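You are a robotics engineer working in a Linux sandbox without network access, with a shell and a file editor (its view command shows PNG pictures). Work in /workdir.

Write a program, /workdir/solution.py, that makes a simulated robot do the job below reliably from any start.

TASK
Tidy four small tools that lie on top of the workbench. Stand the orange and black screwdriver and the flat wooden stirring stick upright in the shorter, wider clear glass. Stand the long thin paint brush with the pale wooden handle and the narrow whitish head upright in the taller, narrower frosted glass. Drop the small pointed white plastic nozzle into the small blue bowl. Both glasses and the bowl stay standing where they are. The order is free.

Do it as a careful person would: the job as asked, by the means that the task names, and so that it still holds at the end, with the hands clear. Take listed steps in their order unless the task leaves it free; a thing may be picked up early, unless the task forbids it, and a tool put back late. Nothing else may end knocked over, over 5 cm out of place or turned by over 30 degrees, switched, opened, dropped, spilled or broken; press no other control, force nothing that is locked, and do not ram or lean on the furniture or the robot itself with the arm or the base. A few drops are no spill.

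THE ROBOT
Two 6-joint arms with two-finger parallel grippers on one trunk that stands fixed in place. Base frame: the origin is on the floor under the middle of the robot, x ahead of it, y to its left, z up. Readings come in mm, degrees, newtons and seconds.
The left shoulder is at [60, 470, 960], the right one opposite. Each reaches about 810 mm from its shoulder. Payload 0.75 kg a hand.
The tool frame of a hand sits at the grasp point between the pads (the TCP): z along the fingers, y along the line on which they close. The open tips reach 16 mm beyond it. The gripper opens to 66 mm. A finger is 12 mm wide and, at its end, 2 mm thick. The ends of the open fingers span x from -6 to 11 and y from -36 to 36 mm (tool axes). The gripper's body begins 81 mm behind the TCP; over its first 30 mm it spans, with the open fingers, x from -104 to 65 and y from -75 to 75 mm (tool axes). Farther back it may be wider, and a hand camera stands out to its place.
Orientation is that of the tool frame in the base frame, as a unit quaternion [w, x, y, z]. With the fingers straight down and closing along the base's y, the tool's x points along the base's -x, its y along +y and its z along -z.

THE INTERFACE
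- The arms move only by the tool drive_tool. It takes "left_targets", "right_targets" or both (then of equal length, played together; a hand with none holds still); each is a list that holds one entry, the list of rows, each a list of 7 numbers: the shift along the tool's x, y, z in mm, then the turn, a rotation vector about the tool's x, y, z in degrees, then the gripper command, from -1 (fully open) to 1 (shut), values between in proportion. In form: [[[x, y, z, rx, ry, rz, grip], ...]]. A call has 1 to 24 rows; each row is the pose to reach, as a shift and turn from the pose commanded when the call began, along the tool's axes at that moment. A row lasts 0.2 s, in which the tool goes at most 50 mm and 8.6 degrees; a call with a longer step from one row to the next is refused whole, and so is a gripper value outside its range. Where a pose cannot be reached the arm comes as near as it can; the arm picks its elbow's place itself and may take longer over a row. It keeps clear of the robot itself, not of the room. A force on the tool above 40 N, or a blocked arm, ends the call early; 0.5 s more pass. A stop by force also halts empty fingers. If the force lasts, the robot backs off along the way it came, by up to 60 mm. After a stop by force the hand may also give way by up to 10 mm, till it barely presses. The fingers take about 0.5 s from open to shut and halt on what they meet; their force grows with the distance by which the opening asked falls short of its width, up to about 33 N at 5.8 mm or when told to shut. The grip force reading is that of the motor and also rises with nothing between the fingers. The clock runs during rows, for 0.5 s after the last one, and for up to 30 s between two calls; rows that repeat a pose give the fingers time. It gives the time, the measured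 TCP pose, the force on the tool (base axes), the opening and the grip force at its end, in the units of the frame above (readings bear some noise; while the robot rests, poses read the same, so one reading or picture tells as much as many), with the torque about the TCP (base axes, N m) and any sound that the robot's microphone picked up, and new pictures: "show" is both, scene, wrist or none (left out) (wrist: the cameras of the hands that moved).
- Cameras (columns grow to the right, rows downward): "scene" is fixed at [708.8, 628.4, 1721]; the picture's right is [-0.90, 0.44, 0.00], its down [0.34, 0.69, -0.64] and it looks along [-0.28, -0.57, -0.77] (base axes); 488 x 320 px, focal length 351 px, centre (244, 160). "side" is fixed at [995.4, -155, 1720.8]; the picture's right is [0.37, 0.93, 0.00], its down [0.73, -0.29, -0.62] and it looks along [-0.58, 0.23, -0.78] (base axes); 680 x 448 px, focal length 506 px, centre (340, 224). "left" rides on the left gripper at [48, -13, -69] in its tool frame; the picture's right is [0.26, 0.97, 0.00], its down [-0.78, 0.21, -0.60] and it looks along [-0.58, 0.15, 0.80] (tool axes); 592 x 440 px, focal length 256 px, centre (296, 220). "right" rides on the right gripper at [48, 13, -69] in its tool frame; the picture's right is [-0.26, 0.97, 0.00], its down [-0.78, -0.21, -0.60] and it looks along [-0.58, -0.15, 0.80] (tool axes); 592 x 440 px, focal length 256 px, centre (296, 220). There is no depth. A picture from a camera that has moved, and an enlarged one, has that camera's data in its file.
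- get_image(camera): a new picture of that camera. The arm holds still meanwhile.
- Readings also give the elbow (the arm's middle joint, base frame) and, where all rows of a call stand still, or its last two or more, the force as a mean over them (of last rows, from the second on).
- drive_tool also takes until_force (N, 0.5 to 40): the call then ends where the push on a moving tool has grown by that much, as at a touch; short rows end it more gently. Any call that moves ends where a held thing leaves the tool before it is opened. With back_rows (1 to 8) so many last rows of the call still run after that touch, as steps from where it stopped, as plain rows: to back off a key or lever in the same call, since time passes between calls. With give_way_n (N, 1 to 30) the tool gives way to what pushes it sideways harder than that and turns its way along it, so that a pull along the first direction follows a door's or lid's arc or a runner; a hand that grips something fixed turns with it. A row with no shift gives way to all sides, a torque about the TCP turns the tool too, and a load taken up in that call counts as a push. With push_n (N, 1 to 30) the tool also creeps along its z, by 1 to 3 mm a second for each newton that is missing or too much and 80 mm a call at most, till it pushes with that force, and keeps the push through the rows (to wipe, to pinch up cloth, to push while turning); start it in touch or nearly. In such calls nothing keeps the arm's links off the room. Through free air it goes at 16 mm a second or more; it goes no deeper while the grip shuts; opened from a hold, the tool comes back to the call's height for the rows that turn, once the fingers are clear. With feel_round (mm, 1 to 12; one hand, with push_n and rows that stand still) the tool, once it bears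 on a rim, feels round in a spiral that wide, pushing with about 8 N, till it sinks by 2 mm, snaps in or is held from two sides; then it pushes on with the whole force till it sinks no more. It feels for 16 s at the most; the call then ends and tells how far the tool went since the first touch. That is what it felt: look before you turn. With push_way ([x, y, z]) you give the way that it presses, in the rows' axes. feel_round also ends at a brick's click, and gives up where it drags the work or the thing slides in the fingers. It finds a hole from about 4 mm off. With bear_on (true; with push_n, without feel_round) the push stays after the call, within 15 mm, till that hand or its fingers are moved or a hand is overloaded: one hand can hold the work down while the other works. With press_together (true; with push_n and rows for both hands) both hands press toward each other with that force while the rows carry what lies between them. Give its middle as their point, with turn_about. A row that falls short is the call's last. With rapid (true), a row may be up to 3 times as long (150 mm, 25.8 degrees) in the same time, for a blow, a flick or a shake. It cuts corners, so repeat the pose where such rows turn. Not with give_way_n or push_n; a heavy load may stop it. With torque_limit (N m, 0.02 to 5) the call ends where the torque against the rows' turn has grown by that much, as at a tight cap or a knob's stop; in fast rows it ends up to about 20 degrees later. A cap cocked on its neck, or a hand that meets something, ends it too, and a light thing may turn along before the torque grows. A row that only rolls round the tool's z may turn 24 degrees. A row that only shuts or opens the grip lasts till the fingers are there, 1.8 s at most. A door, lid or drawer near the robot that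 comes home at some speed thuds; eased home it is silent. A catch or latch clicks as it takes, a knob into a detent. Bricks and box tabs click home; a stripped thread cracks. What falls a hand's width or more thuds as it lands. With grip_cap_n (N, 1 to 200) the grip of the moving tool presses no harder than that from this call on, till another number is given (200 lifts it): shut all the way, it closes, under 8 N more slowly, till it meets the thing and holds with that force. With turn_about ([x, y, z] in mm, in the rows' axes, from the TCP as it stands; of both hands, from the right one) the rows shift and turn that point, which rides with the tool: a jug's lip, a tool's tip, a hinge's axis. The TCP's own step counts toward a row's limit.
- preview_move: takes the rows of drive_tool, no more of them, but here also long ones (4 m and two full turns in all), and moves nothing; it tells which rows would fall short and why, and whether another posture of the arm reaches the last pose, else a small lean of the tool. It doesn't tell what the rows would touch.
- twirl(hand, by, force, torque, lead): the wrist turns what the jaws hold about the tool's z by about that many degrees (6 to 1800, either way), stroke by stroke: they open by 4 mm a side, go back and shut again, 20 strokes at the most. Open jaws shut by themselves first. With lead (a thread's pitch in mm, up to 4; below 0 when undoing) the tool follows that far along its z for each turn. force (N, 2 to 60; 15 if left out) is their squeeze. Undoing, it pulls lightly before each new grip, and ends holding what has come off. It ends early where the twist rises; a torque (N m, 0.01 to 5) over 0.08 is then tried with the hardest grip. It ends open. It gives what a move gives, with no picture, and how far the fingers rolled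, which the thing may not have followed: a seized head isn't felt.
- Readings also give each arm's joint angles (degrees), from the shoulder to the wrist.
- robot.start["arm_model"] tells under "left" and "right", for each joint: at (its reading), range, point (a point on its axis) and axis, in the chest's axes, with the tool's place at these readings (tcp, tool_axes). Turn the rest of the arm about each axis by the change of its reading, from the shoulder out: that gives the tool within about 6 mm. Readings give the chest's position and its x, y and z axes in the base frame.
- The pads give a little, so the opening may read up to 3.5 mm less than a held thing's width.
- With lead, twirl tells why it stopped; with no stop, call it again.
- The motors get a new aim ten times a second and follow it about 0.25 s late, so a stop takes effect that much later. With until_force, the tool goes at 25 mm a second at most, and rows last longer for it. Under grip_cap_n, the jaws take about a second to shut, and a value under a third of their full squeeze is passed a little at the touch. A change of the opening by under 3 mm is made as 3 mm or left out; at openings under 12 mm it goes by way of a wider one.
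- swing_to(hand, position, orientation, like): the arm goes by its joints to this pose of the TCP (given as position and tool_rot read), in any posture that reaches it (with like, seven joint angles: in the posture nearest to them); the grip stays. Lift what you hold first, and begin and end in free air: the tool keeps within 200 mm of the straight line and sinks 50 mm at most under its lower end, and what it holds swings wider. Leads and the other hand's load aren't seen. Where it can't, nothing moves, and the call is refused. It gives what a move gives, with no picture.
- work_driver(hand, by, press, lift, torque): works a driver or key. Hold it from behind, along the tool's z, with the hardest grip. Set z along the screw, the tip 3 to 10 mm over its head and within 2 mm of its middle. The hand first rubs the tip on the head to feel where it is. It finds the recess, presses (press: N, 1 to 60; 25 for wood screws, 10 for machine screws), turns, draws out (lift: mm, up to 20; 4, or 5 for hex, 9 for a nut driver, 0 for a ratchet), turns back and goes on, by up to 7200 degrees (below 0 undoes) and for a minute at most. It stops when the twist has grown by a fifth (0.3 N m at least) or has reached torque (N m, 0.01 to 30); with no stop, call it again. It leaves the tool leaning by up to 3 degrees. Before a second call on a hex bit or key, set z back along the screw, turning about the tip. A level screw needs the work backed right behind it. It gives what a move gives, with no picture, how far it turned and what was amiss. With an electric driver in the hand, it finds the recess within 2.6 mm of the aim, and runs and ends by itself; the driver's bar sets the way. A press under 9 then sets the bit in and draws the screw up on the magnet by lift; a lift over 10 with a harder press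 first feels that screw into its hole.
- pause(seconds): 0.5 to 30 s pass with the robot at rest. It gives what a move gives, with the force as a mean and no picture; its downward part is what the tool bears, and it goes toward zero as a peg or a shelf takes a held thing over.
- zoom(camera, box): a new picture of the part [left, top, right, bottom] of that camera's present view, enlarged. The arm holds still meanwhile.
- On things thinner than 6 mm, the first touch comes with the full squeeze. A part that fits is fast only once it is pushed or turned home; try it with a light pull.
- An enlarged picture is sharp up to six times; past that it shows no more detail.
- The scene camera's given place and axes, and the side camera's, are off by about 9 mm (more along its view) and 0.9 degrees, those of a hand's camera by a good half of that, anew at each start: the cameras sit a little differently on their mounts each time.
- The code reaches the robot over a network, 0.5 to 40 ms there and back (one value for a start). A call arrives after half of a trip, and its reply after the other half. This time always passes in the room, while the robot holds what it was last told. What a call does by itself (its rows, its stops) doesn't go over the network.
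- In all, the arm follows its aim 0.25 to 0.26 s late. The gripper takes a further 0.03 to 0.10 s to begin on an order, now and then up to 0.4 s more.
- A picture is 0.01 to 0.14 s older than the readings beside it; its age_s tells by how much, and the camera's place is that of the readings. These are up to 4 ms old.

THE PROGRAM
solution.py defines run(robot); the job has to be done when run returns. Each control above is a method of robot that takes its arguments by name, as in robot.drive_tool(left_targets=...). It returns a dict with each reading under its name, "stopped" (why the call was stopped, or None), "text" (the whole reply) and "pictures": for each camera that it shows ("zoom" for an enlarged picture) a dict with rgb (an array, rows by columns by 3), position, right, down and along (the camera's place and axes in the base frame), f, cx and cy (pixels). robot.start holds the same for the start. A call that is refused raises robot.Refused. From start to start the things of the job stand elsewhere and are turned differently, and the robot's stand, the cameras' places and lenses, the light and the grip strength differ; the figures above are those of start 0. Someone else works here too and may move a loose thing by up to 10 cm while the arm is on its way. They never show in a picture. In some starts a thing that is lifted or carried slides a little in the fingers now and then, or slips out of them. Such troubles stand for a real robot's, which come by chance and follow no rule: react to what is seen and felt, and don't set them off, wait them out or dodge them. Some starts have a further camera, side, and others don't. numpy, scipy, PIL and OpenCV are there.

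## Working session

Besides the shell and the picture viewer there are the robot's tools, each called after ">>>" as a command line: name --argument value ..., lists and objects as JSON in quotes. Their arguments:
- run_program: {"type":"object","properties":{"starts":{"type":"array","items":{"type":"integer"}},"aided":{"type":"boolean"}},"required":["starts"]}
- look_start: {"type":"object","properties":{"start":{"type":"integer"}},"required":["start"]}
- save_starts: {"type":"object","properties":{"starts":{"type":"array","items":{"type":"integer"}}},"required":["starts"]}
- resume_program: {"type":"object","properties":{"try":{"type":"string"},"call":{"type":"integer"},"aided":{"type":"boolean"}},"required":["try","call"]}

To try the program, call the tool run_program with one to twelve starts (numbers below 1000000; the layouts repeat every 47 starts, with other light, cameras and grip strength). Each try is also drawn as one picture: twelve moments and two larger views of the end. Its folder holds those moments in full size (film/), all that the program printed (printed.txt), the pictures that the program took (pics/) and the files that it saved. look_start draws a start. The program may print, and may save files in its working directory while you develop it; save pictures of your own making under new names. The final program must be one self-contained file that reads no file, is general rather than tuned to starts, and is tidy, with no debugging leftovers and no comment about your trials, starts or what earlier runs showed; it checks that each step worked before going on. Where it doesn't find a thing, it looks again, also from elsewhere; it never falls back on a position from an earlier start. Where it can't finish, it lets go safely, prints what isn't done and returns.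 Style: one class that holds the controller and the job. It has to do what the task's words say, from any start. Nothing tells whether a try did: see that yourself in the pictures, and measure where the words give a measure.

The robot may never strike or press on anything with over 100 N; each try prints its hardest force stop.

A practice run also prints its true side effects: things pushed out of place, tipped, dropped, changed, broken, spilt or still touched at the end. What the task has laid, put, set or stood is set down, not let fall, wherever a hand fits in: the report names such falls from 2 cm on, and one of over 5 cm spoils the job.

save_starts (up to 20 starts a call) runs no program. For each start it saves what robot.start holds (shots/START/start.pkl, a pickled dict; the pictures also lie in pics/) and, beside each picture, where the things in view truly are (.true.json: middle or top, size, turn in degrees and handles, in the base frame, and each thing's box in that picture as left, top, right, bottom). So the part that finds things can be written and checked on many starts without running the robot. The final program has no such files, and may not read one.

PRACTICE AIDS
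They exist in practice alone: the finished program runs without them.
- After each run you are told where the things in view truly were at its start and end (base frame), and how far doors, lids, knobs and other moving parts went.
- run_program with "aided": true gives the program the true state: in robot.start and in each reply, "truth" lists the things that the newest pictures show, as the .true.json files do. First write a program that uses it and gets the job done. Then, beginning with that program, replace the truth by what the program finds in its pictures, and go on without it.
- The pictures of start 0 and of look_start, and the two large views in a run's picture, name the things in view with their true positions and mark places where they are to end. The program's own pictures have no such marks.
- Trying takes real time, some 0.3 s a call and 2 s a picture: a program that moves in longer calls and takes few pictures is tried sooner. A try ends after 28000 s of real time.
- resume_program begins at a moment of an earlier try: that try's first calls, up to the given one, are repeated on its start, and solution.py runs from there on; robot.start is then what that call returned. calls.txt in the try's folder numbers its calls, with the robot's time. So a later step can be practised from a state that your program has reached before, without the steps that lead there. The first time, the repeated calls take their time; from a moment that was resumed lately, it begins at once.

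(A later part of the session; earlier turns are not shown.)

```bash
cd /workdir; ls; ls runs | tail -20; wc -l dev/src/*.py; cat dev/build.sh; cat dev/log.sh
```

```text
dev
pics
runs
shots
solution.py
start0
009_start10
009_start11
009_start12
009_start2
009_start3
009_start4
009_start5
009_start6
009_start7
009_start8
009_start9
010_start4
011_start1
011_start2
011_start21
011_start4
012_start1
012_start21
012_start4
012_start5
  168 dev/src/10_geometry.py
  235 dev/src/20_cameras.py
  350 dev/src/30_things.py
  173 dev/src/40_planning.py
  649 dev/src/50_control.py
 1575 total
#!/bin/sh
# usage: build.sh [final|noside]
cd /workdir/dev
cat src/*.py > ../solution.py
if [ "$1" != final ]; then cat devtail.py >> ../solution.py; fi
if [ "$1" = noside ]; then sed -i 's/NOSIDE=False/NOSIDE=True/' ../solution.py; fi
python -c "import ast;ast.parse(open('../solution.py').read())"; wc -l ../solution.py
#!/bin/sh
# usage: log.sh RUN [pattern to drop]
grep -v "${2:-settle\|align\|travel\|find .* True  *q\|has_moved .* False\|grip .* 66}" /workdir/runs/$1/dev.log | cut -c1-${3:-230}
```

```bash
cd /workdir; cat dev/src/10_geometry.py dev/src/20_cameras.py
```

```text
import cv2
import numpy as np
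from contextlib import suppress
from itertools import product
from types import SimpleNamespace as Record
from scipy.optimize import least_squares
from scipy.spatial import cKDTree
from scipy.spatial.transform import Rotation

UP = np.array([0.0, 0.0, 1.0])
HANDS = ("left", "right")
BENCH_HEIGHT = 880.0  # nominal; refined from the pictures
FULL_OPENING = 66.0
TIP_REACH = 16.0  # of the fingertips beyond the grasp point
JOINTS = [0, 1, 3, 4, 5, 6]  # the third of the seven listed joints does not move
POINTING_AHEAD = np.array([[0.0, 0.0, 1.0], [0.0, 1.0, 0.0], [-1.0, 0.0, 0.0]])


# ---------------------------------------------------------------- poses and arms

def norm(v):
    return np.linalg.norm(v, axis=-1)


def unit(v):
    v = np.asarray(v, float)
    return v / (norm(v)[..., None] + 1e-12)


def heading(degrees):
    """Level unit vectors at these angles from the base's x."""
    a = np.radians(degrees)
    return np.stack([np.cos(a), np.sin(a), np.zeros_like(a)], -1)


def ring(centre, radius):
    return centre + radius * heading(np.arange(0.0, 360, 90))


def turn(vector):
    """Rotation matrices of rotation vectors in degrees."""
    return Rotation.from_rotvec(vector, degrees=True).as_matrix()


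def turn_of(matrix):
    return Rotation.from_matrix(matrix).as_rotvec(degrees=True)


def pose(rotation, position):
    """4 x 4 poses; both arguments may carry leading dimensions."""
    rotation, position = np.asarray(rotation, float), np.asarray(position, float)
    result = np.zeros(np.broadcast_shapes(rotation.shape[:-2], position.shape[:-1]) + (4, 4))
    result[..., :3, :3], result[..., :3, 3], result[..., 3, 3] = rotation, position, 1
    return result


def shifted(frame, shift):
    return pose(frame[..., :3, :3], frame[..., :3, 3] + shift)


def backed(tool, distance):
    """Tool poses drawn back along the fingers."""
    return shifted(tool, -np.asarray(distance)[..., None] * tool[..., :3, 2])


def placed(frame, points):
    """Points (n, 3) given in a frame, or in each of many, in the base frame."""
    return points @ np.swapaxes(frame[..., :3, :3], -1, -2) + frame[..., None, :3, 3]


def axes(z, x):
    """Rotation whose z axis is z and whose x axis is as near to x as can be."""
    z, x = np.broadcast_arrays(unit(z), x)
    y = unit(np.cross(z, x))
    return np.stack([np.cross(y, z), y, z], -1)


def gap(a, b):
    """Distance and angle between two poses."""
    return norm(b[:3, 3] - a[:3, 3]), norm(turn_of(a[:3, :3].T @ b[:3, :3]))


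def between(a, b, fractions):
    """Poses on the straight way from a to b."""
    fractions = np.asarray(fractions, float)[:, None]
    rotation = a[:3, :3] @ turn(fractions * turn_of(a[:3, :3].T @ b[:3, :3]))
    return pose(rotation, a[:3, 3] + fractions * (b[:3, 3] - a[:3, 3]))


def other_hand(hand):
    return HANDS[hand == HANDS[0]]


def arm_from_model(model, chest):
    point, at = np.array(model["point"]) + chest, np.array(model["at"])
    upper, sign = point[3] - point[1], np.sign(model["axis"][0][2])
    return Record(shoulder=point[1], upper=norm(upper), fore=norm(point[5] - point[3]),
                  hand=norm(np.array(model["tcp"]) + chest - point[5]),
                  rise=np.degrees(np.arctan2(upper[2], upper @ heading(sign * at[0]))) + at[1],
                  sign=sign, range=np.array(model["range"])[JOINTS])


def forearm_axes(arm, q):
    angles = np.stack([arm.sign * q[..., 0], q[..., 1] + q[..., 2] - 90], -1)
    matrix = Rotation.from_euler("ZY", angles.reshape(-1, 2), degrees=True).as_matrix()
    return matrix.reshape(q.shape[:-1] + (3, 3))


def forward(arm, q):
    """Tool pose, elbow and wrist at the joint angles q (..., 6)."""
    rise = np.radians(arm.rise - q[..., 1:2])
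    elbow = arm.shoulder + arm.upper * (heading(arm.sign * q[..., 0]) * np.cos(rise) + UP * np.sin(rise))
    forearm = forearm_axes(arm, q)
    wrist = elbow + arm.fore * forearm[..., 0]
    angles = (q[..., 3:] * [arm.sign, 1, arm.sign]).reshape(-1, 3)
    bend = Rotation.from_euler("XYX", angles, degrees=True).as_matrix().reshape(forearm.shape)
    rotation = forearm @ bend @ POINTING_AHEAD
    return pose(rotation, wrist + arm.hand * rotation[..., 2]), elbow, wrist


def inverse(arm, tool):
    """Joint angles (elbow up, wrist bent forward) for tool poses; NaN where the arm is too short."""
    wrist = tool[..., :3, 3] - arm.hand * tool[..., :3, 2] - arm.shoulder
    reach = norm(wrist)
    with np.errstate(invalid="ignore"):
        above = np.degrees(np.arccos((reach ** 2 + arm.upper ** 2 - arm.fore ** 2) / (2 * reach * arm.upper)))
        below = np.degrees(np.arccos((reach ** 2 + arm.fore ** 2 - arm.upper ** 2) / (2 * reach * arm.fore)))
    slope = np.degrees(np.arcsin(wrist[..., 2] / reach))
    q = np.zeros(reach.shape + (6,))
    q[..., 0] = arm.sign * np.degrees(np.arctan2(wrist[..., 1], wrist[..., 0]))
    q[..., 1] = arm.rise - slope - above
    q[..., 2] = 90 - q[..., 1] - slope + below
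    m = np.swapaxes(forearm_axes(arm, np.nan_to_num(q)), -1, -2) @ tool[..., :3, :3] @ POINTING_AHEAD.T
    q[..., 3] = arm.sign * np.degrees(np.arctan2(m[..., 1, 0], -m[..., 2, 0]))
    q[..., 4] = np.degrees(np.arccos(np.clip(m[..., 0, 0], -1, 1)))
    q[..., 5] = arm.sign * np.degrees(np.arctan2(m[..., 0, 1], m[..., 0, 2]))
    return q


def joint_room(arm, q):
    """Degrees left to the nearest joint limit, a straight wrist or (two millimetres for one) a stretched arm."""
    to_limit = np.minimum(q - arm.range[:, 0], arm.range[:, 1] - q).min(-1)
    bend = np.radians(np.maximum(q[..., 2] - 90 + arm.rise, 0))
    to_stretched = ((arm.upper + arm.fore) * (1 - np.cos(bend / 2)) - 3) / 2
    return np.nan_to_num(np.min([to_limit, to_stretched, q[..., 4] - 10], 0), nan=-90)


def friction_lead(arm, q, way):
    """How far (degrees) a command must run ahead of each joint that last moved the given way."""
    load = np.clip(norm((forward(arm, q)[2] - arm.shoulder)[..., :2]) - 330, -50, 280)[..., None]
    band = np.array([0.15, 0.7, 0.4, 0.15, 0.3, 0.15]) + load * np.array([0, 0.0025, 0, 0, 0, 0])
    sag = np.array([0, 0.2, 0, 0, 0.2, 0]) + load * np.array([0, 0.006, 0, 0, 0, 0])
    return way * band - sag


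def eased(waypoints, arm, speed):
    """Rows of joint angles through the waypoints, starting and ending gently."""
    dense = np.concatenate([np.linspace(a, b, 12, endpoint=False) for a, b in zip(waypoints, waypoints[1:])]
                           + [waypoints[-1:]])
    tools = forward(arm, dense)[0]
    turns = norm(turn_of(np.swapaxes(tools[:-1, :3, :3], 1, 2) @ tools[1:, :3, :3]))
    steps = np.max([norm(np.diff(tools[:, :3, 3], axis=0)) / speed, turns * 5.5 / speed,
                    np.abs(np.diff(dense, axis=0)).max(1) * 4 / speed], 0)
    covered = np.concatenate([[0], np.cumsum(steps + 1e-6)])
    pace = np.ones(int(covered[-1]) + 1 + 2 * (covered[-1] > 1))
    pace[[0, -1]] = 0.4
    marks = np.cumsum(pace) / pace.sum() * covered[-1]
    return np.stack([np.interp(marks, covered, column) for column in dense.T], -1)


# ---------------------------------------------------------------- cameras, aligned on the bench's grain

MAP_CORNER, MAP_SHAPE = np.array([150.0, -400.0]), (800, 1050)  # top view of the bench, 1 mm a pixel
PATCH = 40


def view_of(name, picture, frame=None):
    """A picture with its camera's pose (columns: right, down, along): as the robot gives it, and as believed."""
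    rotation = Rotation.from_matrix(np.column_stack([picture["right"], picture["down"], picture["along"]]))
    given = pose(rotation.as_matrix(), picture["position"])
    view = Record(name=name, rgb=np.asarray(picture["rgb"]), given=given, frame=given if frame is None else frame,
                  f=picture["f"], centre=np.array([picture["cx"], picture["cy"]]) - 0.5, cache={})
    view.wood = wood_colour(view)
    return view


def project(view, points, frame=None):
    """Pixels and depths of points in the base frame."""
    frame = view.frame if frame is None else frame
    local = (points - frame[:3, 3]) @ frame[:3, :3]
    return local[..., :2] / np.maximum(local[..., 2:], 1) * view.f + view.centre, local[..., 2]


def on_level(view, pixels, height, frame=None):
    """Where the rays of these pixels meet a level plane."""
    frame = view.frame if frame is None else frame
    local = np.concatenate([(pixels - view.centre) / view.f, np.ones(pixels.shape[:-1] + (1,))], -1)
    ray = local @ frame[:3, :3].T
    return frame[:3, 3] + ray * (height - frame[2, 3]) / np.minimum(ray[..., 2:], -1e-3)


def inside(view, pixels, margin=0):
    rows, columns = view.rgb.shape[:2]
    return np.all((pixels >= margin) & (pixels <= np.array([columns, rows]) - 1 - margin), -1)


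def lookup(image, pixels):
    """Interpolated image values at pixels (..., 2); zero outside the picture."""
    flat = pixels.reshape(-1, 2).astype(np.float32)
    padded = np.concatenate([flat, np.zeros((1024 - len(flat) % 1024, 2), np.float32)]).reshape(-1, 1024, 2)
    values = cv2.remap(image, padded, None, cv2.INTER_LINEAR)
    return values.reshape((-1,) + image.shape[2:])[:len(flat)].reshape(pixels.shape[:-1] + image.shape[2:])


def blur(image, sigma):
    return cv2.GaussianBlur(image, (0, 0), sigma)


def map_points(cells, height):
    """Base-frame points of map cells (row, column)."""
    cells = np.asarray(cells, float)
    return np.concatenate([cells + MAP_CORNER, np.full(cells.shape[:-1] + (1,), height)], -1)


def shades(rgb):
    """Logarithmic lightness, yellowness and redness."""
    r, g, b = np.moveaxis(np.log(np.asarray(rgb, np.float32) + 8), -1, 0)
    return np.stack([(r + g + b) / 3, (r + g) / 2 - b, r - g], -1)


def wood_colour(view):
    """The bench's shade in this picture: the commonest light, yellowish one where the bench may be."""
    cells = np.mgrid[150:MAP_SHAPE[0]:8, 150:MAP_SHAPE[1] - 100:8].reshape(2, -1).T
    pixels, depth = project(view, map_points(cells, BENCH_HEIGHT))
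    seen = shades(lookup(view.rgb, pixels[inside(view, pixels) & (depth > 20)]))
    seen = seen[(seen[:, 0] > 4.5) & (seen[:, 1] > 0.15) & (seen[:, 1] < 0.8) & (seen[:, 2] > 0.02)]
    if len(seen) < 20:
        return np.array([5.2, 0.4, 0.16], np.float32)
    return np.median(seen[seen[:, 0] >= np.percentile(seen[:, 0], 30)], 0)


def top_view(view, height):
    """The bench's fine grain and paint spots from above, with a weight that is zero where hidden."""
    if "grain" not in view.cache:
        off = shades(blur(view.rgb, 0.8)) - view.wood
        bench = (off[..., 0] > -0.45) & (off[..., 1] < 0.25) & (np.abs(off[..., 2] - 0.3 * off[..., 1]) < 0.1)
        light = np.log(view.rgb[..., 1].astype(np.float32) + view.rgb[..., 2] + 10)
        view.cache["grain"] = light, cv2.erode(bench.astype(np.float32), np.ones((5, 5)))
    to_camera = np.linalg.inv(view.frame)[:3] @ np.array(
        [[0, 1, MAP_CORNER[0]], [1, 0, MAP_CORNER[1]], [0, 0, height], [0, 0, 1]])
    lens = np.array([[view.f, 0, view.centre[0]], [0, view.f, view.centre[1]], [0, 0, 1]])
    light, bench = (cv2.warpPerspective(image, lens @ to_camera, MAP_SHAPE[::-1],
                                        flags=cv2.INTER_LINEAR | cv2.WARP_INVERSE_MAP)
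                    for image in view.cache["grain"])
    rows, columns = np.ogrid[:MAP_SHAPE[0], :MAP_SHAPE[1]]
    depth = (to_camera[2, 0] * columns + to_camera[2, 1] * rows + to_camera[2, 2]).astype(np.float32)
    pixel_area = depth * depth * depth / np.float32(view.f ** 2 * (view.frame[2, 3] - height))
    bench = ((bench > 0.99) & (depth > 20) & (pixel_area < 9)).astype(np.float32)
    fine, coarse = (blur(light * bench, s) / (blur(bench, s) + 1e-4) for s in (0.9, 4))
    return np.clip(fine - coarse, -0.07, 0.07) * bench, bench / (1 + pixel_area * pixel_area)


def match_patches(top, reference, radius, most=220):
    """Cells of a top view, and the cells of the reference where the same grain lies."""
    (grain, weight), (known, known_weight) = top, reference
    half = PATCH // 2
    filled = cv2.blur((weight > 0).astype(np.float32), (PATCH, PATCH))
    stride = int(np.clip(np.sqrt(np.sum((filled > 0.7) & (known_weight > 0)) / most), 8, 40))
    edge = half + radius
    cells = np.mgrid[edge:MAP_SHAPE[0] - edge:stride, edge:MAP_SHAPE[1] - edge:stride].reshape(2, -1).T
    pairs = []
    for row, column in cells[(filled[tuple(cells.T)] > 0.7) & (known_weight[tuple(cells.T)] > 0)]:
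        patch = grain[row - half:row + half + 1, column - half:column + half + 1]
        window = known[row - edge:row + edge + 1, column - edge:column + edge + 1]
        score = cv2.matchTemplate(window, patch, cv2.TM_CCORR_NORMED)
        i, j = np.unravel_index(np.argmax(score), score.shape)
        if score[i, j] > 0.3 and 0 < min(i, j) and max(i, j) < 2 * radius:
            s = score[i - 1:i + 2, j - 1:j + 2]
            slope = np.array([s[2, 1] - s[0, 1], s[1, 2] - s[1, 0]]) / 2
            bend = np.array([s[2, 1] + s[0, 1], s[1, 2] + s[1, 0]]) - 2 * s[1, 1]
            if bend.max() < -0.012:
                pairs.append([row, column, *(np.array([row + i, column + j]) - radius - slope / bend)])
    pairs = np.array(pairs, float).reshape(-1, 4)
    return pairs[:, :2], pairs[:, 2:]


def agreeing(cells, others, tolerance):
    """Marks the matches that one view of a plane explains."""
    if len(cells) < 8:
        return np.zeros(len(cells), bool)
    warp, marks = cv2.findHomography(cells, others, cv2.RANSAC, tolerance, maxIters=20000, confidence=0.999)
    return np.zeros(len(cells), bool) if warp is None else marks.ravel() > 0


def nudged(frame, change):
    """A pose turned about its own origin (degrees) and shifted (mm), in base axes."""
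    return pose(turn(change[:3]) @ frame[:3, :3], frame[:3, 3] + change[3:6])


def softened(errors):
    """Residuals whose squares grow only logarithmically."""
    return np.sign(errors) * np.sqrt(np.log1p(errors ** 2))


def align(view, bench_map, height):
    """Corrects the view's pose so that its grain falls on the map; returns the number of matches."""
    start, best = view.frame, (0, view.frame)
    retries = [sign * axis for axis in np.eye(3) * 4 for sign in (1, -1)]
    for radius, change in [(14, np.zeros(3)), (55, np.zeros(3))] + [(35, turned) for turned in retries]:
        view.frame = pose(turn(change) @ start[:3, :3], start[:3, 3])
        for reach, tolerance in ((radius, 2.5), (9, 1.5), (4, 1.0)):
            cells, others = match_patches(top_view(view, height), bench_map, reach)
            good = agreeing(cells, others, tolerance)
            if good.sum() < 10:
                break
            pixels, depth = project(view, map_points(cells[good], height))
            targets, noise = map_points(others[good], height), 0.5 + 0.4 * view.f / depth[:, None]

            def misfit(x):
                errors = (project(view, targets, nudged(start, x))[0] - pixels) / noise
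                return np.concatenate([softened(errors).ravel(), x[:3] / 3, x[3:] / 6])

            guess = np.concatenate([turn_of(view.frame[:3, :3] @ start[:3, :3].T), (view.frame - start)[:3, 3]])
            view.frame = nudged(start, least_squares(misfit, guess, method="lm").x)
        else:
            shift, angle = gap(view.given, view.frame)
            if shift < 60 and angle < 12 and good.sum() > best[0]:
                best = good.sum(), view.frame
            if best[0] >= 35 and good.mean() > 0.55:
                break
    view.frame = best[1]
    return best[0]


def merge(tops):
    total = sum(weight for _, weight in tops)
    return sum(grain * weight for grain, weight in tops) / (total + 1e-6), total


def adjust(views, height):
    """Fits the poses of all views, and the bench's height, to each other and to the given poses."""
    tops, links = [top_view(view, height) for view in views], []
    for i, first in enumerate(views):
        for j, second in enumerate(views[:i]):
            cells, others = match_patches(tops[i], tops[j], 8, most=90)
            good = agreeing(cells, others, 1.2)
            if good.sum() >= 12:
                pixels, depth = project(second, map_points(others[good], height))
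                links.append((i, j, project(first, map_points(cells[good], height))[0], pixels,
                              0.5 + 0.6 * second.f / depth[:, None]))
    doubt = np.array([[2.5] * 3 + [6.0] * 3 if view.name in HANDS else [0.55] * 3 + [6.0] * 3 for view in views])

    def misfit(x):
        changes = x[:-1].reshape(-1, 6)
        frames = [nudged(view.given, change) for view, change in zip(views, changes)]
        parts = [(changes / doubt).ravel(), [(x[-1] - BENCH_HEIGHT) / 3]]
        for i, j, pixels, others, noise in links:
            seen = project(views[j], on_level(views[i], pixels, x[-1], frames[i]), frames[j])[0]
            parts.append(softened((seen - others) / noise).ravel())
        return np.concatenate(parts)

    guess = [[*turn_of(v.frame[:3, :3] @ v.given[:3, :3].T), *(v.frame - v.given)[:3, 3]] for v in views]
    x = least_squares(misfit, np.append(guess, height), method="lm", max_nfev=1500).x
    for view, change in zip(views, x[:-1].reshape(-1, 6)):
        view.frame = nudged(view.given, change)
    return x[-1]


def stitch(tiles):
    """One view from enlarged pictures that a camera took at the same enlargement."""
    centre = np.max([tile.centre for tile in tiles], 0)
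    corners = [np.round(centre - tile.centre).astype(int) for tile in tiles]
    rows, columns = tiles[0].rgb.shape[:2]
    right, bottom = np.max(corners, 0)
    rgb = np.zeros((bottom + rows, right + columns, 3), np.uint8)
    darkest = min(tiles, key=lambda tile: tile.wood[0])
    for tile, (left, top) in zip(tiles, corners):  # each has its own exposure
        rgb[top:top + rows, left:left + columns] = tile.rgb * np.exp(darkest.wood[0] - tile.wood[0])
    return Record(**{**vars(darkest), "rgb": rgb, "centre": centre, "cache": {}})


def measured_mount(views, mount):
    """A hand camera's pose in the tool frame, from where its views show the open fingertips."""
    light = np.max([view.rgb[..., 1] / np.exp(view.wood[0]) for view in views], 0)
    _, labels, patches, _ = cv2.connectedComponentsWithStats((light < 0.55).astype(np.uint8))
    pixels = np.argwhere((labels > 0) & (patches[labels, cv2.CC_STAT_AREA] > 5000))[:, ::-1]
    fingers = []
    for side in (1, -1):
        corners = np.array([[x, side * y, TIP_REACH] for x in (-6, 6) for y in (33, 35)])
        tip, root = project(views[0], np.array([corners.mean(0), [0, side * 36, -15]]), mount)[0]
        ways = heading(np.degrees(np.arctan2(*(tip - root)[::-1])) + np.arange(-40, 41, 10))[:, :2].T
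        near = pixels[norm(pixels - tip) < 70]
        if len(near) == 0:
            return None
        fingers.append((corners, ways, (near @ ways).max(0) + 0.5))

    def misfit(shift):
        reaches = [(project(views[0], corners, shifted(mount, shift))[0] @ ways).max(0) - seen
                   for corners, ways, seen in fingers]
        return np.concatenate([*reaches, shift / 6])

    fit = least_squares(misfit, np.zeros(3))
    return shifted(mount, fit.x) if np.abs(fit.fun).max() < 4 else None
```

```bash
cd /workdir; cat dev/src/30_things.py dev/src/40_planning.py
```

```text
# ---------------------------------------------------------------- the things, fitted to the pictures
# A thing's frame has its origin at the end that is to point down, and its z along the thing.

def line(start, end):
    return np.linspace(start, end, 13)[1::2]


def turned_shape(profile, rings, colours, glass=False):
    """A round body from (height, radius) pairs, arcs that show as edges, and stretches of one colour.

    Its x is turned toward the camera, and angles count from there. The outline runs anticlockwise."""
    heights, radii = np.array(profile, float).T

    def surface(height, angle, beyond=0.0):
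        return heading(angle) * (np.interp(height, heights, radii) + beyond)[..., None] + np.multiply.outer(height, UP)

    sides = [line(low, high) for low, high in zip(heights, heights[1:]) if high - low > 7]
    outline = [surface(side, 90.0) for side in sides] + [surface(side[::-1], -90.0) for side in sides]
    outline += [surface(height, line(a, b)) for height, ends in rings for a, b in zip(ends, ends[1:])]
    spots = [(colour, np.concatenate([surface(line(low, high), angle, *beyond) for angle in angles]))
             for colour, low, high, angles, *beyond in colours]
    return Record(heights=heights, radii=radii, length=heights[-1], flat=False, glass=glass,
                  outline=np.array(outline), spots=spots)


def flat_shape(length, width, thickness):
    """A wooden strip with its x across its faces."""
    x, y, cuts = thickness / 2, width / 2, np.linspace(0, length, 9)
    outline = [line((a, b, low), (a, b, high)) for low, high in zip(cuts, cuts[1:])
               for a, b in ((x, y), (x, -y), (-x, y))]
    outline += [line((a, -y, end), (a, y, end)) for end in (0, length) for a in (x, -x)]
    spots = [("wood", np.concatenate([line((x, b, 0), (x, b, length)) for b in (-y / 2, y / 2)]))]
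    return Record(heights=cuts, radii=np.full(len(cuts), y), length=length, flat=True, glass=False,
                  thickness=thickness, outline=np.array(outline), spots=spots)


def glass_shape(foot_radius, rim_radius, height):
    return turned_shape(np.linspace((0, foot_radius), (height, rim_radius), 6).tolist(),
                        [(1.0, (-80, -40, 0, 40, 80)), (height, (110, 180, 250))],
                        [("wood", 10, height - 10, (-40, 40))], glass=True)


FRONT, ROUND, FACE = (-70, 70), (-90, 90, 270), (-25, 25)
SHAPES = {
    "screwdriver": turned_shape(
        [(0, 9), (3, 13), (10, 16), (30, 16.5), (50, 16.3), (65, 15), (77, 13), (85, 12.3), (95, 13.5), (101, 11.5),
         (103, 3), (136, 3), (170, 3), (200, 3), (204, 1.5)],
        [(3, ROUND), (15, FRONT), (77, FRONT), (101, ROUND)],
        [("orange", 3, 13, FACE), ("black", 20, 72, FACE), ("orange", 80, 98, FACE), ("grey", 109, 184, FACE),
         ("black", 190, 202, FACE)]),
    "brush": turned_shape(
        [(0, 7), (4, 10.5), (26, 12), (48, 13), (74, 13), (100, 13), (124, 13), (126, 10), (160, 8), (190, 8.5),
         (220, 9), (250, 7), (280, 4), (285, 2)],
        [(2, ROUND), (48, FRONT), (124, ROUND), (283, ROUND)],
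        [("white", 4, 46, FACE), ("grey", 52, 120, FACE), ("wood", 130, 200, FACE), ("wood", 200, 280, FACE)]),
    "stick": flat_shape(280, 24, 5),
    "nozzle": turned_shape(
        [(0, 7.7), (13, 7.7), (34, 4.9), (56, 2)], [(0.0, ROUND)],
        [("white", 2, 26, FACE), ("white", 26, 52, FACE), ("other", 0, 56, (90,), 5), ("other", 0, 56, (-90,), 5),
         ("other", -16, -8, FACE)]),
    "clear glass": glass_shape(31, 36, 98),
    "frosted glass": glass_shape(29, 31.5, 115),
    "bowl": turned_shape([(0, 3), (1, 32), (7, 42), (14, 49), (21, 54), (28, 58), (35, 61), (42, 63), (44, 63)],
                         [(43.0, range(0, 361, 30))], [("blue", 15, 35, (130, 180, 230))]),
}
HOMES = {"nozzle": "bowl", "screwdriver": "clear glass", "stick": "clear glass", "brush": "frosted glass"}
FLOORS = {"bowl": 8.0, "clear glass": 15.0, "frosted glass": 9.0}  # inside, over the bench
WALL = 3.0  # of a glass


def middle_of(name, frames):
    return frames[..., :3, 3] + frames[..., :3, 2] * SHAPES[name].length / 2


def ramp(values, zero, one):
    return np.clip((values - zero) / (one - zero), 0, 1)


def facing(shape, frames, eye):
    """The thing's frames, turned about its axis so that x and y point to the side of the eye."""
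    axis = frames[:, :3, 2]
    towards = eye - frames[:, :3, 3]
    if not shape.flat:
        return pose(axes(axis, towards), frames[:, :3, 3])
    signs = np.where(np.einsum("ni,nij->nj", towards, frames[:, :3, :3]) < 0, -1.0, 1.0)
    signs[:, 2] = 1
    return pose(frames[:, :3, :3] * signs[:, None], frames[:, :3, 3])


def pixels_of(view, frames, points):
    """Pixels (frames, points, 2) of a thing's points in each of its frames."""
    local = placed((np.linalg.inv(view.frame) @ frames).astype(np.float32), points.astype(np.float32))
    return local[..., :2] * (view.f / np.maximum(local[..., 2:], 1)) + view.centre.astype(np.float32)


def tones(view):
    """The picture's shades relative to the bench's, and a fourth layer of ones that marks the picture's area."""
    if "tones" not in view.cache:
        off = shades(blur(view.rgb, 0.7)) - view.wood
        view.cache["tones"] = np.dstack([off, np.ones(off.shape[:2])]).astype(np.float32)
    return view.cache["tones"]


def edge_marks(view, shape, frames, reach):
    """For each piece of the outline: how steady a step the picture has across it, and how much of it shows."""
    pieces = shape.outline.shape[:2]
    pixels = pixels_of(view, frames, shape.outline.reshape(-1, 3)).reshape(len(frames), *pieces, 2)
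    run = np.gradient(pixels, axis=2)
    spacing = norm(run)[..., None] + 1e-6
    across = run[..., ::-1] * np.float32([reach, -reach]) / spacing
    one, other = lookup(tones(view), pixels + across), lookup(tones(view), pixels - across)
    steps = (one - other)[..., :3] * np.float32([1, 1.5, 2.5])
    step = steps.mean(2)
    steady = np.square(step).sum(-1) / (np.square(steps).sum(-1).mean(2) + 0.04 ** 2)
    if shape.glass:  # a glass dims what is behind it, but only a little
        steady *= (step[..., 0] + step[..., 1] < 0) * ramp(norm(step), 0.9, 0.5)
    shown = one[..., 3] * other[..., 3] * (np.maximum(one[..., 0], other[..., 0]) > -1.0)
    return steady, shown.mean(2) * np.minimum(spacing.mean((2, 3)) / 2, 1)


def likeness(colour, tone):
    """From 0 to 1, how well shades relative to the bench's agree with a colour."""
    light, yellow, red = tone[..., 0], tone[..., 1], tone[..., 2]
    if colour == "black":
        return ramp(light, -0.5, -0.9)
    if colour == "orange":
        return ramp(red, 0.1, 0.22) * ramp(yellow, -0.1, 0.08) * ramp(light, -1.2, -0.8)
    if colour == "blue":
        return ramp(yellow, -0.3, -0.5) * ramp(red, -0.2, -0.35)
    if colour == "wood":
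        return ramp(np.abs(yellow), 0.3, 0.15) * ramp(np.abs(red), 0.16, 0.09) * ramp(light, -1.0, -0.7)
    grey = ramp(yellow, -0.06, -0.18) * ramp(red, -0.3, -0.22) * ramp(light, -1.0, -0.7)
    white = grey * ramp(light, -0.5, 0.05)
    return {"grey": grey, "white": white, "other": 1 - white}[colour]


def unhidden(colour, tone):
    """Zero outside the picture and where it is as dark as the robot, unless the colour is dark itself."""
    return tone[..., 3] * (tone[..., 0] > {"black": -9, "blue": -1.2}.get(colour, -1.0))


def rate(views, shape, frames, reach):
    """How well the thing in each frame agrees with the views: as a sum, as a share of what could be, and
    about how many whole views of it there are."""
    score, most = np.zeros((2, len(frames)))
    middle = frames[:, :3, 3].mean(0)
    for view in views:
        turned = facing(shape, frames, view.frame[:3, 3])
        steady, shown = edge_marks(view, shape, turned, max(1.1, reach * view.f / norm(middle - view.frame[:3, 3])))
        score += ((steady - 0.2) * shown).sum(1)
        most += 0.8 * shown.sum(1)
        for colour, points in shape.spots:
            tone = lookup(tones(view), pixels_of(view, turned, points))
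            shown, usual = unhidden(colour, tone), 0.8 if colour in ("black", "wood", "other") else 0.4
            score += 3 * ((likeness(colour, tone) - usual) * shown).mean(1)
            most += 3 * (1 - usual) * shown.mean(1)
    return score, score / (most + 0.15 * len(shape.outline)), most / len(shape.outline)


def varied(frame, changes, pivot):
    """A frame turned about a point on its z and shifted, for each row of changes (degrees, mm) in its axes."""
    rotation = turn(changes[:, :3])
    return frame @ pose(rotation, changes[:, 3:] + pivot * (UP - rotation[..., 2]))


def refine(views, shape, frame, spread, pivot=None):
    """The best frame near this one; spread gives the likely turns and shifts in its axes, about a point on z."""
    pivot = shape.length / 2 if pivot is None else pivot
    random, spread = np.random.default_rng(0), np.array(spread, float)
    sway = spread * [shape.length / 200, shape.length / 200, 0.2, 1, 1, 0.3]  # how far the outline moves, mm
    mean, scatter = np.zeros(6), np.eye(6)
    for count in [500, 250] + [120] * 14:
        x = np.vstack([mean, random.multivariate_normal(mean, scatter, count)])
        reach = np.clip(0.45 * np.sqrt(np.diag(scatter) @ sway ** 2), 0.9, 3.5)
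        scores = rate(views, shape, varied(frame, x * spread, pivot), reach)[0] - 0.5 * np.square(x).sum(1)
        best = x[np.argsort(-scores)[:16]]
        mean, scatter = best.mean(0), 0.2 * scatter + 0.8 * (best - mean).T @ (best - mean) / len(best)
    frames = varied(frame, mean[None] * spread, pivot)
    score, quality, seen = rate(views, shape, frames, 1.2)
    return Record(frame=frames[0], score=score[0], quality=quality[0], seen=seen[0])


def best_apart(points, scores, distance, count):
    """Indices of the highest scores whose points keep a distance from each other."""
    scores, chosen = scores.copy(), []
    while len(chosen) < count and scores.max() > 0:
        chosen.append(np.argmax(scores))
        scores[norm(points - points[chosen[-1]]) < distance] = 0
    return np.array(chosen, int)


def grid(area, step, heights):
    (x0, x1), (y0, y1) = area
    return np.stack(np.meshgrid(np.arange(x0, x1, step), np.arange(y0, y1, step), heights), -1).reshape(-1, 3)


def colour_seeds(views, colour, points):
    """Those of the points around which most of the views have this colour."""
    scores, around = np.zeros(len(points)), points[:, None] + 5 * heading(np.array([0.0, 120, 240]))
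    for view in views:
        tone = lookup(tones(view), project(view, around)[0])
        scores += ((likeness(colour, tone) - 0.3) * unhidden(colour, tone)).sum(1)
    return points[best_apart(points, scores, 9, 60)]


def lying(points, anchors, slopes):
    """Frames in all directions that have one of the anchor heights of their axis at one of the points."""
    index, yaw, slope, anchor = (a.ravel() for a in np.meshgrid(
        np.arange(len(points)), np.arange(0.0, 360, 10), np.radians(slopes), anchors))
    axis = heading(yaw) * np.cos(slope)[:, None] + UP * np.sin(slope)[:, None]
    return pose(axes(axis, UP), points[index] - anchor[:, None] * axis)


def within(area, points, margin=0):
    return np.all((points[..., :2] > area[:, 0] + margin) & (points[..., :2] < area[:, 1] - margin), -1)


def strips(views, shape, height, area):
    """Frames of a flat strip on the bench, wherever the view from above has two such long edges."""
    side, size = 600, 2  # a square of cells, two millimetres each
    middle = map_points(np.array(MAP_SHAPE) / 2, height + shape.thickness)
    cells = middle + size * (np.dstack([*np.mgrid[:side, :side], np.zeros((side, side))]) - [side / 2, side / 2, 0])
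    total = np.zeros((side, side, 4), np.float32)
    for view in views:
        pixels, depth = project(view, cells)
        tone = lookup(tones(view), pixels)
        weight = cv2.erode(likeness("wood", tone) * tone[..., 3], np.ones((3, 3))) / (1 + (depth / view.f) ** 2)
        total += tone * blur(weight.astype(np.float32), 1.5)[..., None] * (weight > 0)[..., None]
    layers = np.float32([total[..., 0] / (total[..., 3] + 1e-6), within(area, cells, 2 * shape.radii[0])])
    frames, scores, offset = [], [], round(shape.radii[0] / size)
    for yaw in np.arange(0, 180, 1.5):
        matrix = cv2.getRotationMatrix2D((side / 2, side / 2), -yaw, 1)
        light, allowed = (cv2.warpAffine(layer, matrix, (side, side)) for layer in layers)
        step = cv2.Sobel(light, -1, 1, 0, ksize=1)
        steady = cv2.blur(step, (1, 17)) ** 2 / (cv2.blur(step * step, (1, 17)) + 0.04 ** 2)
        both = np.sqrt(np.roll(steady, offset, 1) * np.roll(steady, -offset, 1))
        score = cv2.blur(both, (1, round(shape.length / size))) * allowed
        for _ in range(3):
            row, column = np.unravel_index(np.argmax(score), score.shape)
            y, x = size * (cv2.invertAffineTransform(matrix) @ [column, row, 1] - side / 2)
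            centre = middle + [x, y, -shape.thickness / 2]
            frames.append(pose(axes(heading(yaw), UP), centre - heading(yaw) * shape.length / 2))
            scores.append(score[row, column])
            score[:, max(column - offset, 0):column + offset] = 0
    return np.array(frames)[np.argsort(scores)[-60:]]


WORK_AREA = np.array([[160.0, 860], [-380, 700]])
CLUTTER_HEIGHT = 60  # of the tools that lie about
SEEDS = {  # colour, heights of its middle over the bench, where it lies along the thing, slopes of the thing
    "screwdriver": ("orange", [15], [9, 90], [-2.7]),
    "brush": ("grey", [16, 28, 42], [24, 85], [0, 7, 14]),
    "nozzle": ("white", [8], [14, 30], [0]),
}
STANDING, LYING = (0, 0, 0, 4, 4, 0.5), (4, 2.5, 0, 2.5, 4, 7)


def search(views, name, height, area):
    """Fits of a thing that lies or stands anywhere in an area of the bench, the best first."""
    shape, spread = SHAPES[name], STANDING
    if name == "stick":
        frames, spread = strips(views, shape, height, area), (1.5, 0.3, 0, 0.7, 2.5, 15)
    elif name in SEEDS:
        colour, heights, anchors, slopes = SEEDS[name]
        points = colour_seeds(views, colour, grid(area, 4, height + np.array(heights)))
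        frames, spread = lying(points, anchors, slopes), LYING
    else:
        frames = pose(np.eye(3), grid(area, 5, [height]))
    return best_fits(views, shape, frames, spread)


def merit(fit):
    return fit.score * max(fit.quality, 0) ** 3


def best_fits(views, shape, frames, spread, reach=2.5):
    """Fits from the most promising of many frames, the best first."""
    if len(frames) == 0:
        return []
    parts = np.array_split(frames, len(frames) // 2000 + 1)
    scores = np.concatenate([np.prod(np.maximum(rate(views, shape, part, reach)[:2], 0), 0) for part in parts])
    ends = np.hstack([frames[:, :3, 3], frames[:, :3, 3] + shape.length * frames[:, :3, 2]])
    fits = [refine(views, shape, frames[i], spread) for i in best_apart(ends, scores + 1e-9, 25, 4)]
    return sorted(fits, key=merit, reverse=True)


def search_around(views, shape, frame, spread, pivot):
    """Like refine, for a thing that may be so far off that a single fit would catch on a wrong edge."""
    frames = varied(frame, np.random.default_rng(0).standard_normal((6000, 6)) * spread, pivot)
    return best_fits(views, shape, frames, np.minimum(spread, [2, 2, 8, 4, 4, 8]), reach=4)[0]


def search_inside(views, name, holder):
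    """The best fit of a thing that stands or lies in its glass or bowl."""
    shape, random, count = SHAPES[name], np.random.default_rng(0), 6000
    way = heading(random.uniform(0, 360, count))
    spot = holder[:3, 3] + UP * FLOORS[HOMES[name]] + heading(random.uniform(0, 360, count)) * 22 * np.sqrt(
        random.random((count, 1)))
    if name == "nozzle":
        frames, spread = pose(axes(way, UP), spot + UP * 10 - way * 22), (10, 8, 0, 3, 4, 4)
    else:
        axis = UP + way * random.uniform(0, 0.6, (count, 1))
        frames = pose(axes(axis, way + random.normal(0, 0.3, (count, 3))), spot)
        spread = (3, 3, 20 * shape.flat, 5, 5, 3)
    return best_fits(views, shape, frames, spread)[0]


def skin(shape):
    """Points about six millimetres apart on a thing's surface."""
    if shape.flat:
        return np.array([(0, y, z) for y in np.linspace(-1, 1, 5) * shape.radii[0]
                         for z in np.arange(0, shape.length + 1, 5)])
    profile = np.column_stack([shape.heights, shape.radii])
    run = np.concatenate([[0], np.cumsum(norm(np.diff(profile, axis=0)))])
    marks = np.linspace(0, run[-1], int(run[-1] / 6) + 2)
    return np.concatenate([heading(np.linspace(0, 360, int(radius) + 4)) * radius + UP * height for height, radius
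                           in zip(np.interp(marks, run, shape.heights), np.interp(marks, run, shape.radii))])


def wood_votes(views, points, darkest):
    """In how many views each point lies before bare wood, and in how many before something else."""
    bare, covered = np.zeros((2,) + points.shape[:-1])
    for view in views:
        tone = lookup(tones(view), project(view, points)[0])
        shown = unhidden("wood" if view.name in HANDS else "black", tone)
        wood = likeness("wood", tone) * ramp(tone[..., 0], darkest, 0.6 * darkest)
        bare, covered = bare + shown * wood, covered + shown * (1 - wood)
    return bare, covered


def bench_area(views, height):
    """The ranges of x and y that the bench's top takes up within the work area."""
    xs, ys = (np.arange(low, high, 4) for low, high in WORK_AREA)
    bare, covered = wood_votes(views, grid(WORK_AREA, 4, [height]).reshape(len(ys), len(xs), 3), -0.45)
    share = bare / (bare + covered + 0.01)
    along_x, along_y = (np.cumsum(np.percentile(share, 70, axis) - 0.85) for axis in (0, 1))
    return np.array([[xs[np.argmin(along_x[:60])], xs[-1]], [ys[np.argmin(along_y[:60])], ys[-1]]])


def clutter(views, height, area, known):
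    """Points of the other things on the bench: most views show no bare wood through them."""
    levels = np.arange(20, CLUTTER_HEIGHT + 1, 10)
    cells = grid(area, 6, height + levels).reshape(len(np.arange(*area[1], 6)), -1, len(levels), 3)
    bare, covered = wood_votes(views, cells, -0.9)
    unknown = within(area, cells, 15) & (cKDTree(known[:, :2]).query(cells[..., :2])[0] > 8)
    solid = unknown & (covered > 2 * bare + 0.5)
    solid = cv2.morphologyEx(np.cumprod(solid, 2).astype(np.uint8), cv2.MORPH_OPEN, np.ones((3, 3)))
    return cells[solid > 0]


# ---------------------------------------------------------------- where a hand may go

HOVER = 90.0  # a hand's distance before it goes for a thing, and after it lets go
GRIPS = {  # opening, places along the thing (the best first), the hand's slants toward its top, rolls about it
    "nozzle": [(40, (11,), (0, -15, 15, -30, 30, -45, 45), (0, -10, 10, -20, 20))],
    "stick": [(48, (175, 155, 195, 220, 245, 140), (10, 0, 20, 30, 40, -15, -30), (0,))],
    "screwdriver": [(28, (121, 133), (20, 10, 0, 30, 40, -10, -20), (0, -10, 10, -20, 20)),
                    (56, (90, 60, 35), (0, 15, -15, -30), (0, -10, 10, -20, 20))],
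    "brush": [(44, (142, 136, 150, 165, 185, 240), (20, 10, 0, 30, 40), (0, -15, 15, -30, 30)),
              (52, (112, 90), (0, 15, 30, -15, -30), (0, -15, 15, -30, 30))],
}
PRESS = {"stick": 3.0, "nozzle": 1.0}  # how far beyond the touch of the bench the fingertips are sent
DETOUR = 25.0  # the cost of laying a tool down elsewhere to grip it anew
SQUEEZE = {"nozzle": 14}  # newtons, for what must not be gripped hard
LEANS = {  # ranges of a thing's lean in its glass (degrees) and of its foot's shift the same way
    "screwdriver": ((1, 4), (5, 7)), "stick": ((-2, 9), (0, 20)), "brush": ((3, 5), (-4, -2))}


def hand_balls(opening):
    """Centres and radii of balls that cover the gripper, in the tool frame."""
    finger = [(0, 1, 10, 6), (0, 4, -1, 9), (-6, 8, -17, 10), (6, 8, -17, 10), (-12, 12, -38, 13), (13, 12, -38, 14),
              (-12, 12, -60, 15), (13, 12, -60, 16)]
    return np.array([(x, side * (opening / 2 + y), z, r) for x, y, z, r in finger for side in (1, -1)]
                    + [(0, y, -89, 25) for y in (-56, -28, 0, 28, 56)]
                    + [(45, 0, -82, 28), (-50, 0, -108, 24), (-86, 0, -118, 38), (-10, 0, -122, 34),
                       (0, 0, -162, 36), (0, 0, -200, 42)])


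def arm_balls(arm, q, opening, load=None):
    """Centres (..., n, 3) and radii of balls that cover an arm and what it holds; the fingertips come first."""
    tool, elbow, wrist = forward(arm, q)
    hand, steps = hand_balls(opening), np.linspace(0.2, 1, 5)[:, None]
    centres = [placed(tool @ arm.error, hand[:, :3]), wrist[..., None, :] + steps * (elbow - wrist)[..., None, :],
               arm.shoulder + steps * (elbow - arm.shoulder)[..., None, :]]
    radii = [hand[:, 3], np.full(10, 45.0)]
    if load:
        shape = SHAPES[load.name]
        along = np.linspace(shape.radii[0], shape.length - shape.radii[-1], int(shape.length / 15))
        centres.append(placed(tool @ arm.error @ load.frame, along[:, None] * UP))
        radii.append(np.interp(along, shape.heights, shape.radii))
    return np.concatenate(centres, -2), np.concatenate(radii)


def clearance(room, centres, radii):
    """The least distance from balls to the things, the other arm and (but for the fingertips) the bench."""
    to_things = np.minimum(room.things.query(centres, distance_upper_bound=110)[0], 110)
    to_arm = np.minimum(room.arm.query(centres, distance_upper_bound=160)[0], 160) - 45
    to_bench = centres[..., 2] - room.height + 40 * (np.arange(len(radii)) < 8)
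    return (np.min([to_things, to_arm, to_bench], 0) - radii).min(-1)


def strain(arm, q):
    """A cost that grows near the joints' limits."""
    spare = joint_room(arm, q)
    return np.where(spare > 1, (6 / np.maximum(spare, 1)) ** 2, np.inf)


def awkwardness(room, arm, tools, opening, load=None, wanted=8.0):
    """A cost for each tool pose (as it would read) that grows near joint limits and obstacles."""
    q = inverse(arm, tools)
    cost = strain(arm, q)
    reached = np.isfinite(cost)
    if reached.any():
        free = clearance(room, *arm_balls(arm, q[reached], opening, load))
        cost[reached] += np.where(free > 1, (wanted / np.maximum(free, 1)) ** 2, np.inf)
    return cost


def hidden_share(eyes, points, centres, radii):
    """The share of the sight lines from eyes (..., 3) to points that balls (..., n, 3) cut."""
    sight = (points - eyes[..., None, :])[..., None, :]
    to_ball = (centres - eyes[..., None, :])[..., None, :, :]
    share = np.clip((to_ball * sight).sum(-1) / (sight * sight).sum(-1), 0, 1)[..., None]
    return (norm(to_ball - share * sight) < radii).any(-1).mean(-1)


def route(room, arm, goal, opening, load, random):
    """Joint waypoints that bow around obstacles to a goal, and the least clearance on the way."""
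    steps = np.linspace(0, 1, 31)[:, None]
    direct, bows = arm.aim + steps * (goal - arm.aim), np.sin(np.pi * steps * [1, 2, 3])
    scale = np.outer([1, 0.5, 0.25], [12, 16, 16, 20, 20, 25])
    mean, scatter, best = np.zeros((3, 6)), scale, (np.inf, direct, -np.inf)
    for attempt in range(12):
        bends = np.concatenate([mean[None], mean + scatter * random.standard_normal((70, 3, 6))])
        paths = direct + bows @ bends
        free = clearance(room, *arm_balls(arm, paths, opening, load))
        spare = np.minimum(joint_room(arm, paths), 8)
        spare -= np.minimum(spare[:, :1], spare[:, -1:])
        cost = (np.square(np.maximum(45 - free, 0) / 10).mean(1) + np.square(np.maximum(12 - free.min(1), 0)) / 10
                + np.square(np.minimum(spare, 0)).sum(1) / 10 + np.square(bends / scale).sum((1, 2)) / 100)
        order = np.argsort(cost)
        if cost[order[0]] < best[0]:
            best = cost[order[0]], paths[order[0]], free[order[0], 1:].min() - min(free[order[0], 0], 0)
        if best[0] < 0.05 or (attempt >= 5 and best[2] > 15):
            break
        mean, scatter = bends[order[:8]].mean(0), 0.4 * scatter + 0.6 * bends[order[:8]].std(0)
    return best[1][1:], best[2]


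def fingertips(opening):
    return np.array([(x, y, TIP_REACH) for x in (-6, 6) for y in (-opening / 2, opening / 2)])


def grips(name, frame, height, opening, places, slants, rolls):
    """Tool poses in a lying thing's frame that pinch it, and what each costs."""
    place, slant, roll, side = (a.ravel() for a in np.meshgrid(places, slants, rolls, (1, -1)))
    fingers = -heading(roll) * np.cos(np.radians(slant))[:, None] - UP * np.sin(np.radians(slant))[:, None]
    grip = pose(axes(fingers, side[:, None] * UP), place[:, None] * UP)
    sunk = height + (name != "stick") - placed(frame @ grip, fingertips(opening))[..., 2].min(1)
    back = np.maximum(sunk / -(frame @ grip)[:, 2, 2], 0)
    grip, body = backed(grip, back), hand_balls(opening)[16:]
    cost = ((place - GRIPS[name][0][1][0]) / 60) ** 2 + ((slant - slants[0]) / 40) ** 2 + (roll / 30) ** 2
    if name != "nozzle":  # the hand's camera had better look toward the foot
        cost += 1.0 * (side < 0)
    if name != "stick":
        cost += (np.maximum(back - 10, 0) / 2) ** 2
    touching = cKDTree(skin(SHAPES[name])).query(placed(grip, body[:, :3]))[0] < body[:, 3]
    return grip, np.where(touching.any(1), np.inf, cost)


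def beside(name, frame, points):
    """How far points lie outside a round thing's side."""
    local = placed(np.linalg.inv(frame), points)
    return norm(local[..., :2]) - np.interp(local[..., 2], SHAPES[name].heights, SHAPES[name].radii)


def rests(name, random, sharing):
    """Frames, relative to its glass or bowl, in which a thing may be let go, and what each costs.

    sharing gives the frames of the tools that are in there already."""
    shape, home, count = SHAPES[name], HOMES[name], 15000 if name == "nozzle" else 5000
    way, spin = heading(random.uniform(0, 360, count)), random.normal(size=(count, 3))
    if name == "nozzle":
        slope, over = random.uniform(-1.5, 1.5, count), random.uniform(4, 22, count)
        axis, aside = unit(way + np.outer(slope, UP)), random.normal(0, 9, (count, 3)) * [1, 1, 0]
        lowest = np.minimum(-shape.radii[0], shape.length * axis[:, 2] - shape.radii[-1])
        frames = pose(axes(axis, spin), aside - 22 * axis * [1, 1, 0] + np.outer(FLOORS[home] + over - lowest, UP))
        return frames, (slope / 1.2) ** 2 + (over / 14) ** 2 + (norm(aside) / 25) ** 2
    lean, shift = (random.uniform(*limits, (count, 1)) for limits in LEANS[name])
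    across = way * random.choice([-1, 1], (count, 1)) + 0.25 * spin if shape.flat else spin
    frames = pose(axes(UP + way * np.tan(np.radians(lean)), across), UP * (FLOORS[home] + 1) + way * shift)
    cost = np.zeros(count)
    if name == "screwdriver":  # it leaves the robot's side of the glass to the stick
        cost += 1 - way[:, 0]
    if shape.flat:
        edges = placed(frames, np.array([(x, y, z) for x in (-2.5, 2.5) for y in (-12, 0, 12) for z in (0, 40, 80)]))
        cost += (np.maximum(beside(home, np.eye(4), edges).max(1) + WALL + 7, 0) / 3.5) ** 2
        for other, frame in sharing.items():
            cost += np.square(np.maximum(7 - beside(other, frame, edges), 0) / 5).reshape(count, -1, 3).max(1).mean(1)
    best = np.argsort(cost)[:600 if shape.flat else 2000]
    return frames[best], cost[best]


def raised(name, frames, share=1.0):
    """A thing's frames on the way from its rest (share 0) to where it is clear above its glass or bowl (1)."""
    rise = share * (SHAPES[HOMES[name]].length - FLOORS[HOMES[name]] + 38)
    return shifted(frames, rise * (UP if name == "nozzle" else frames[..., :3, 2]))


def leaving(name, tools):
    """Where a hand goes when it has let go: up out of the bowl, or back from an upright thing."""
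    return raised(name, tools) if name == "nozzle" else backed(tools, HOVER)


def is_inside(name, frame, home):
    """Whether a tool lies in the bowl, or stands upright on the floor of its glass."""
    if name == "nozzle":
        middle = middle_of(name, frame) - home[:3, 3]
        return norm(middle[:2]) < 45 and middle[2] < 40
    foot = frame[:3, 3] - home[:3, 3]
    return norm(foot[:2]) < 30 and foot[2] < FLOORS[HOMES[name]] + 20 and frame[2, 2] > 0.8
```

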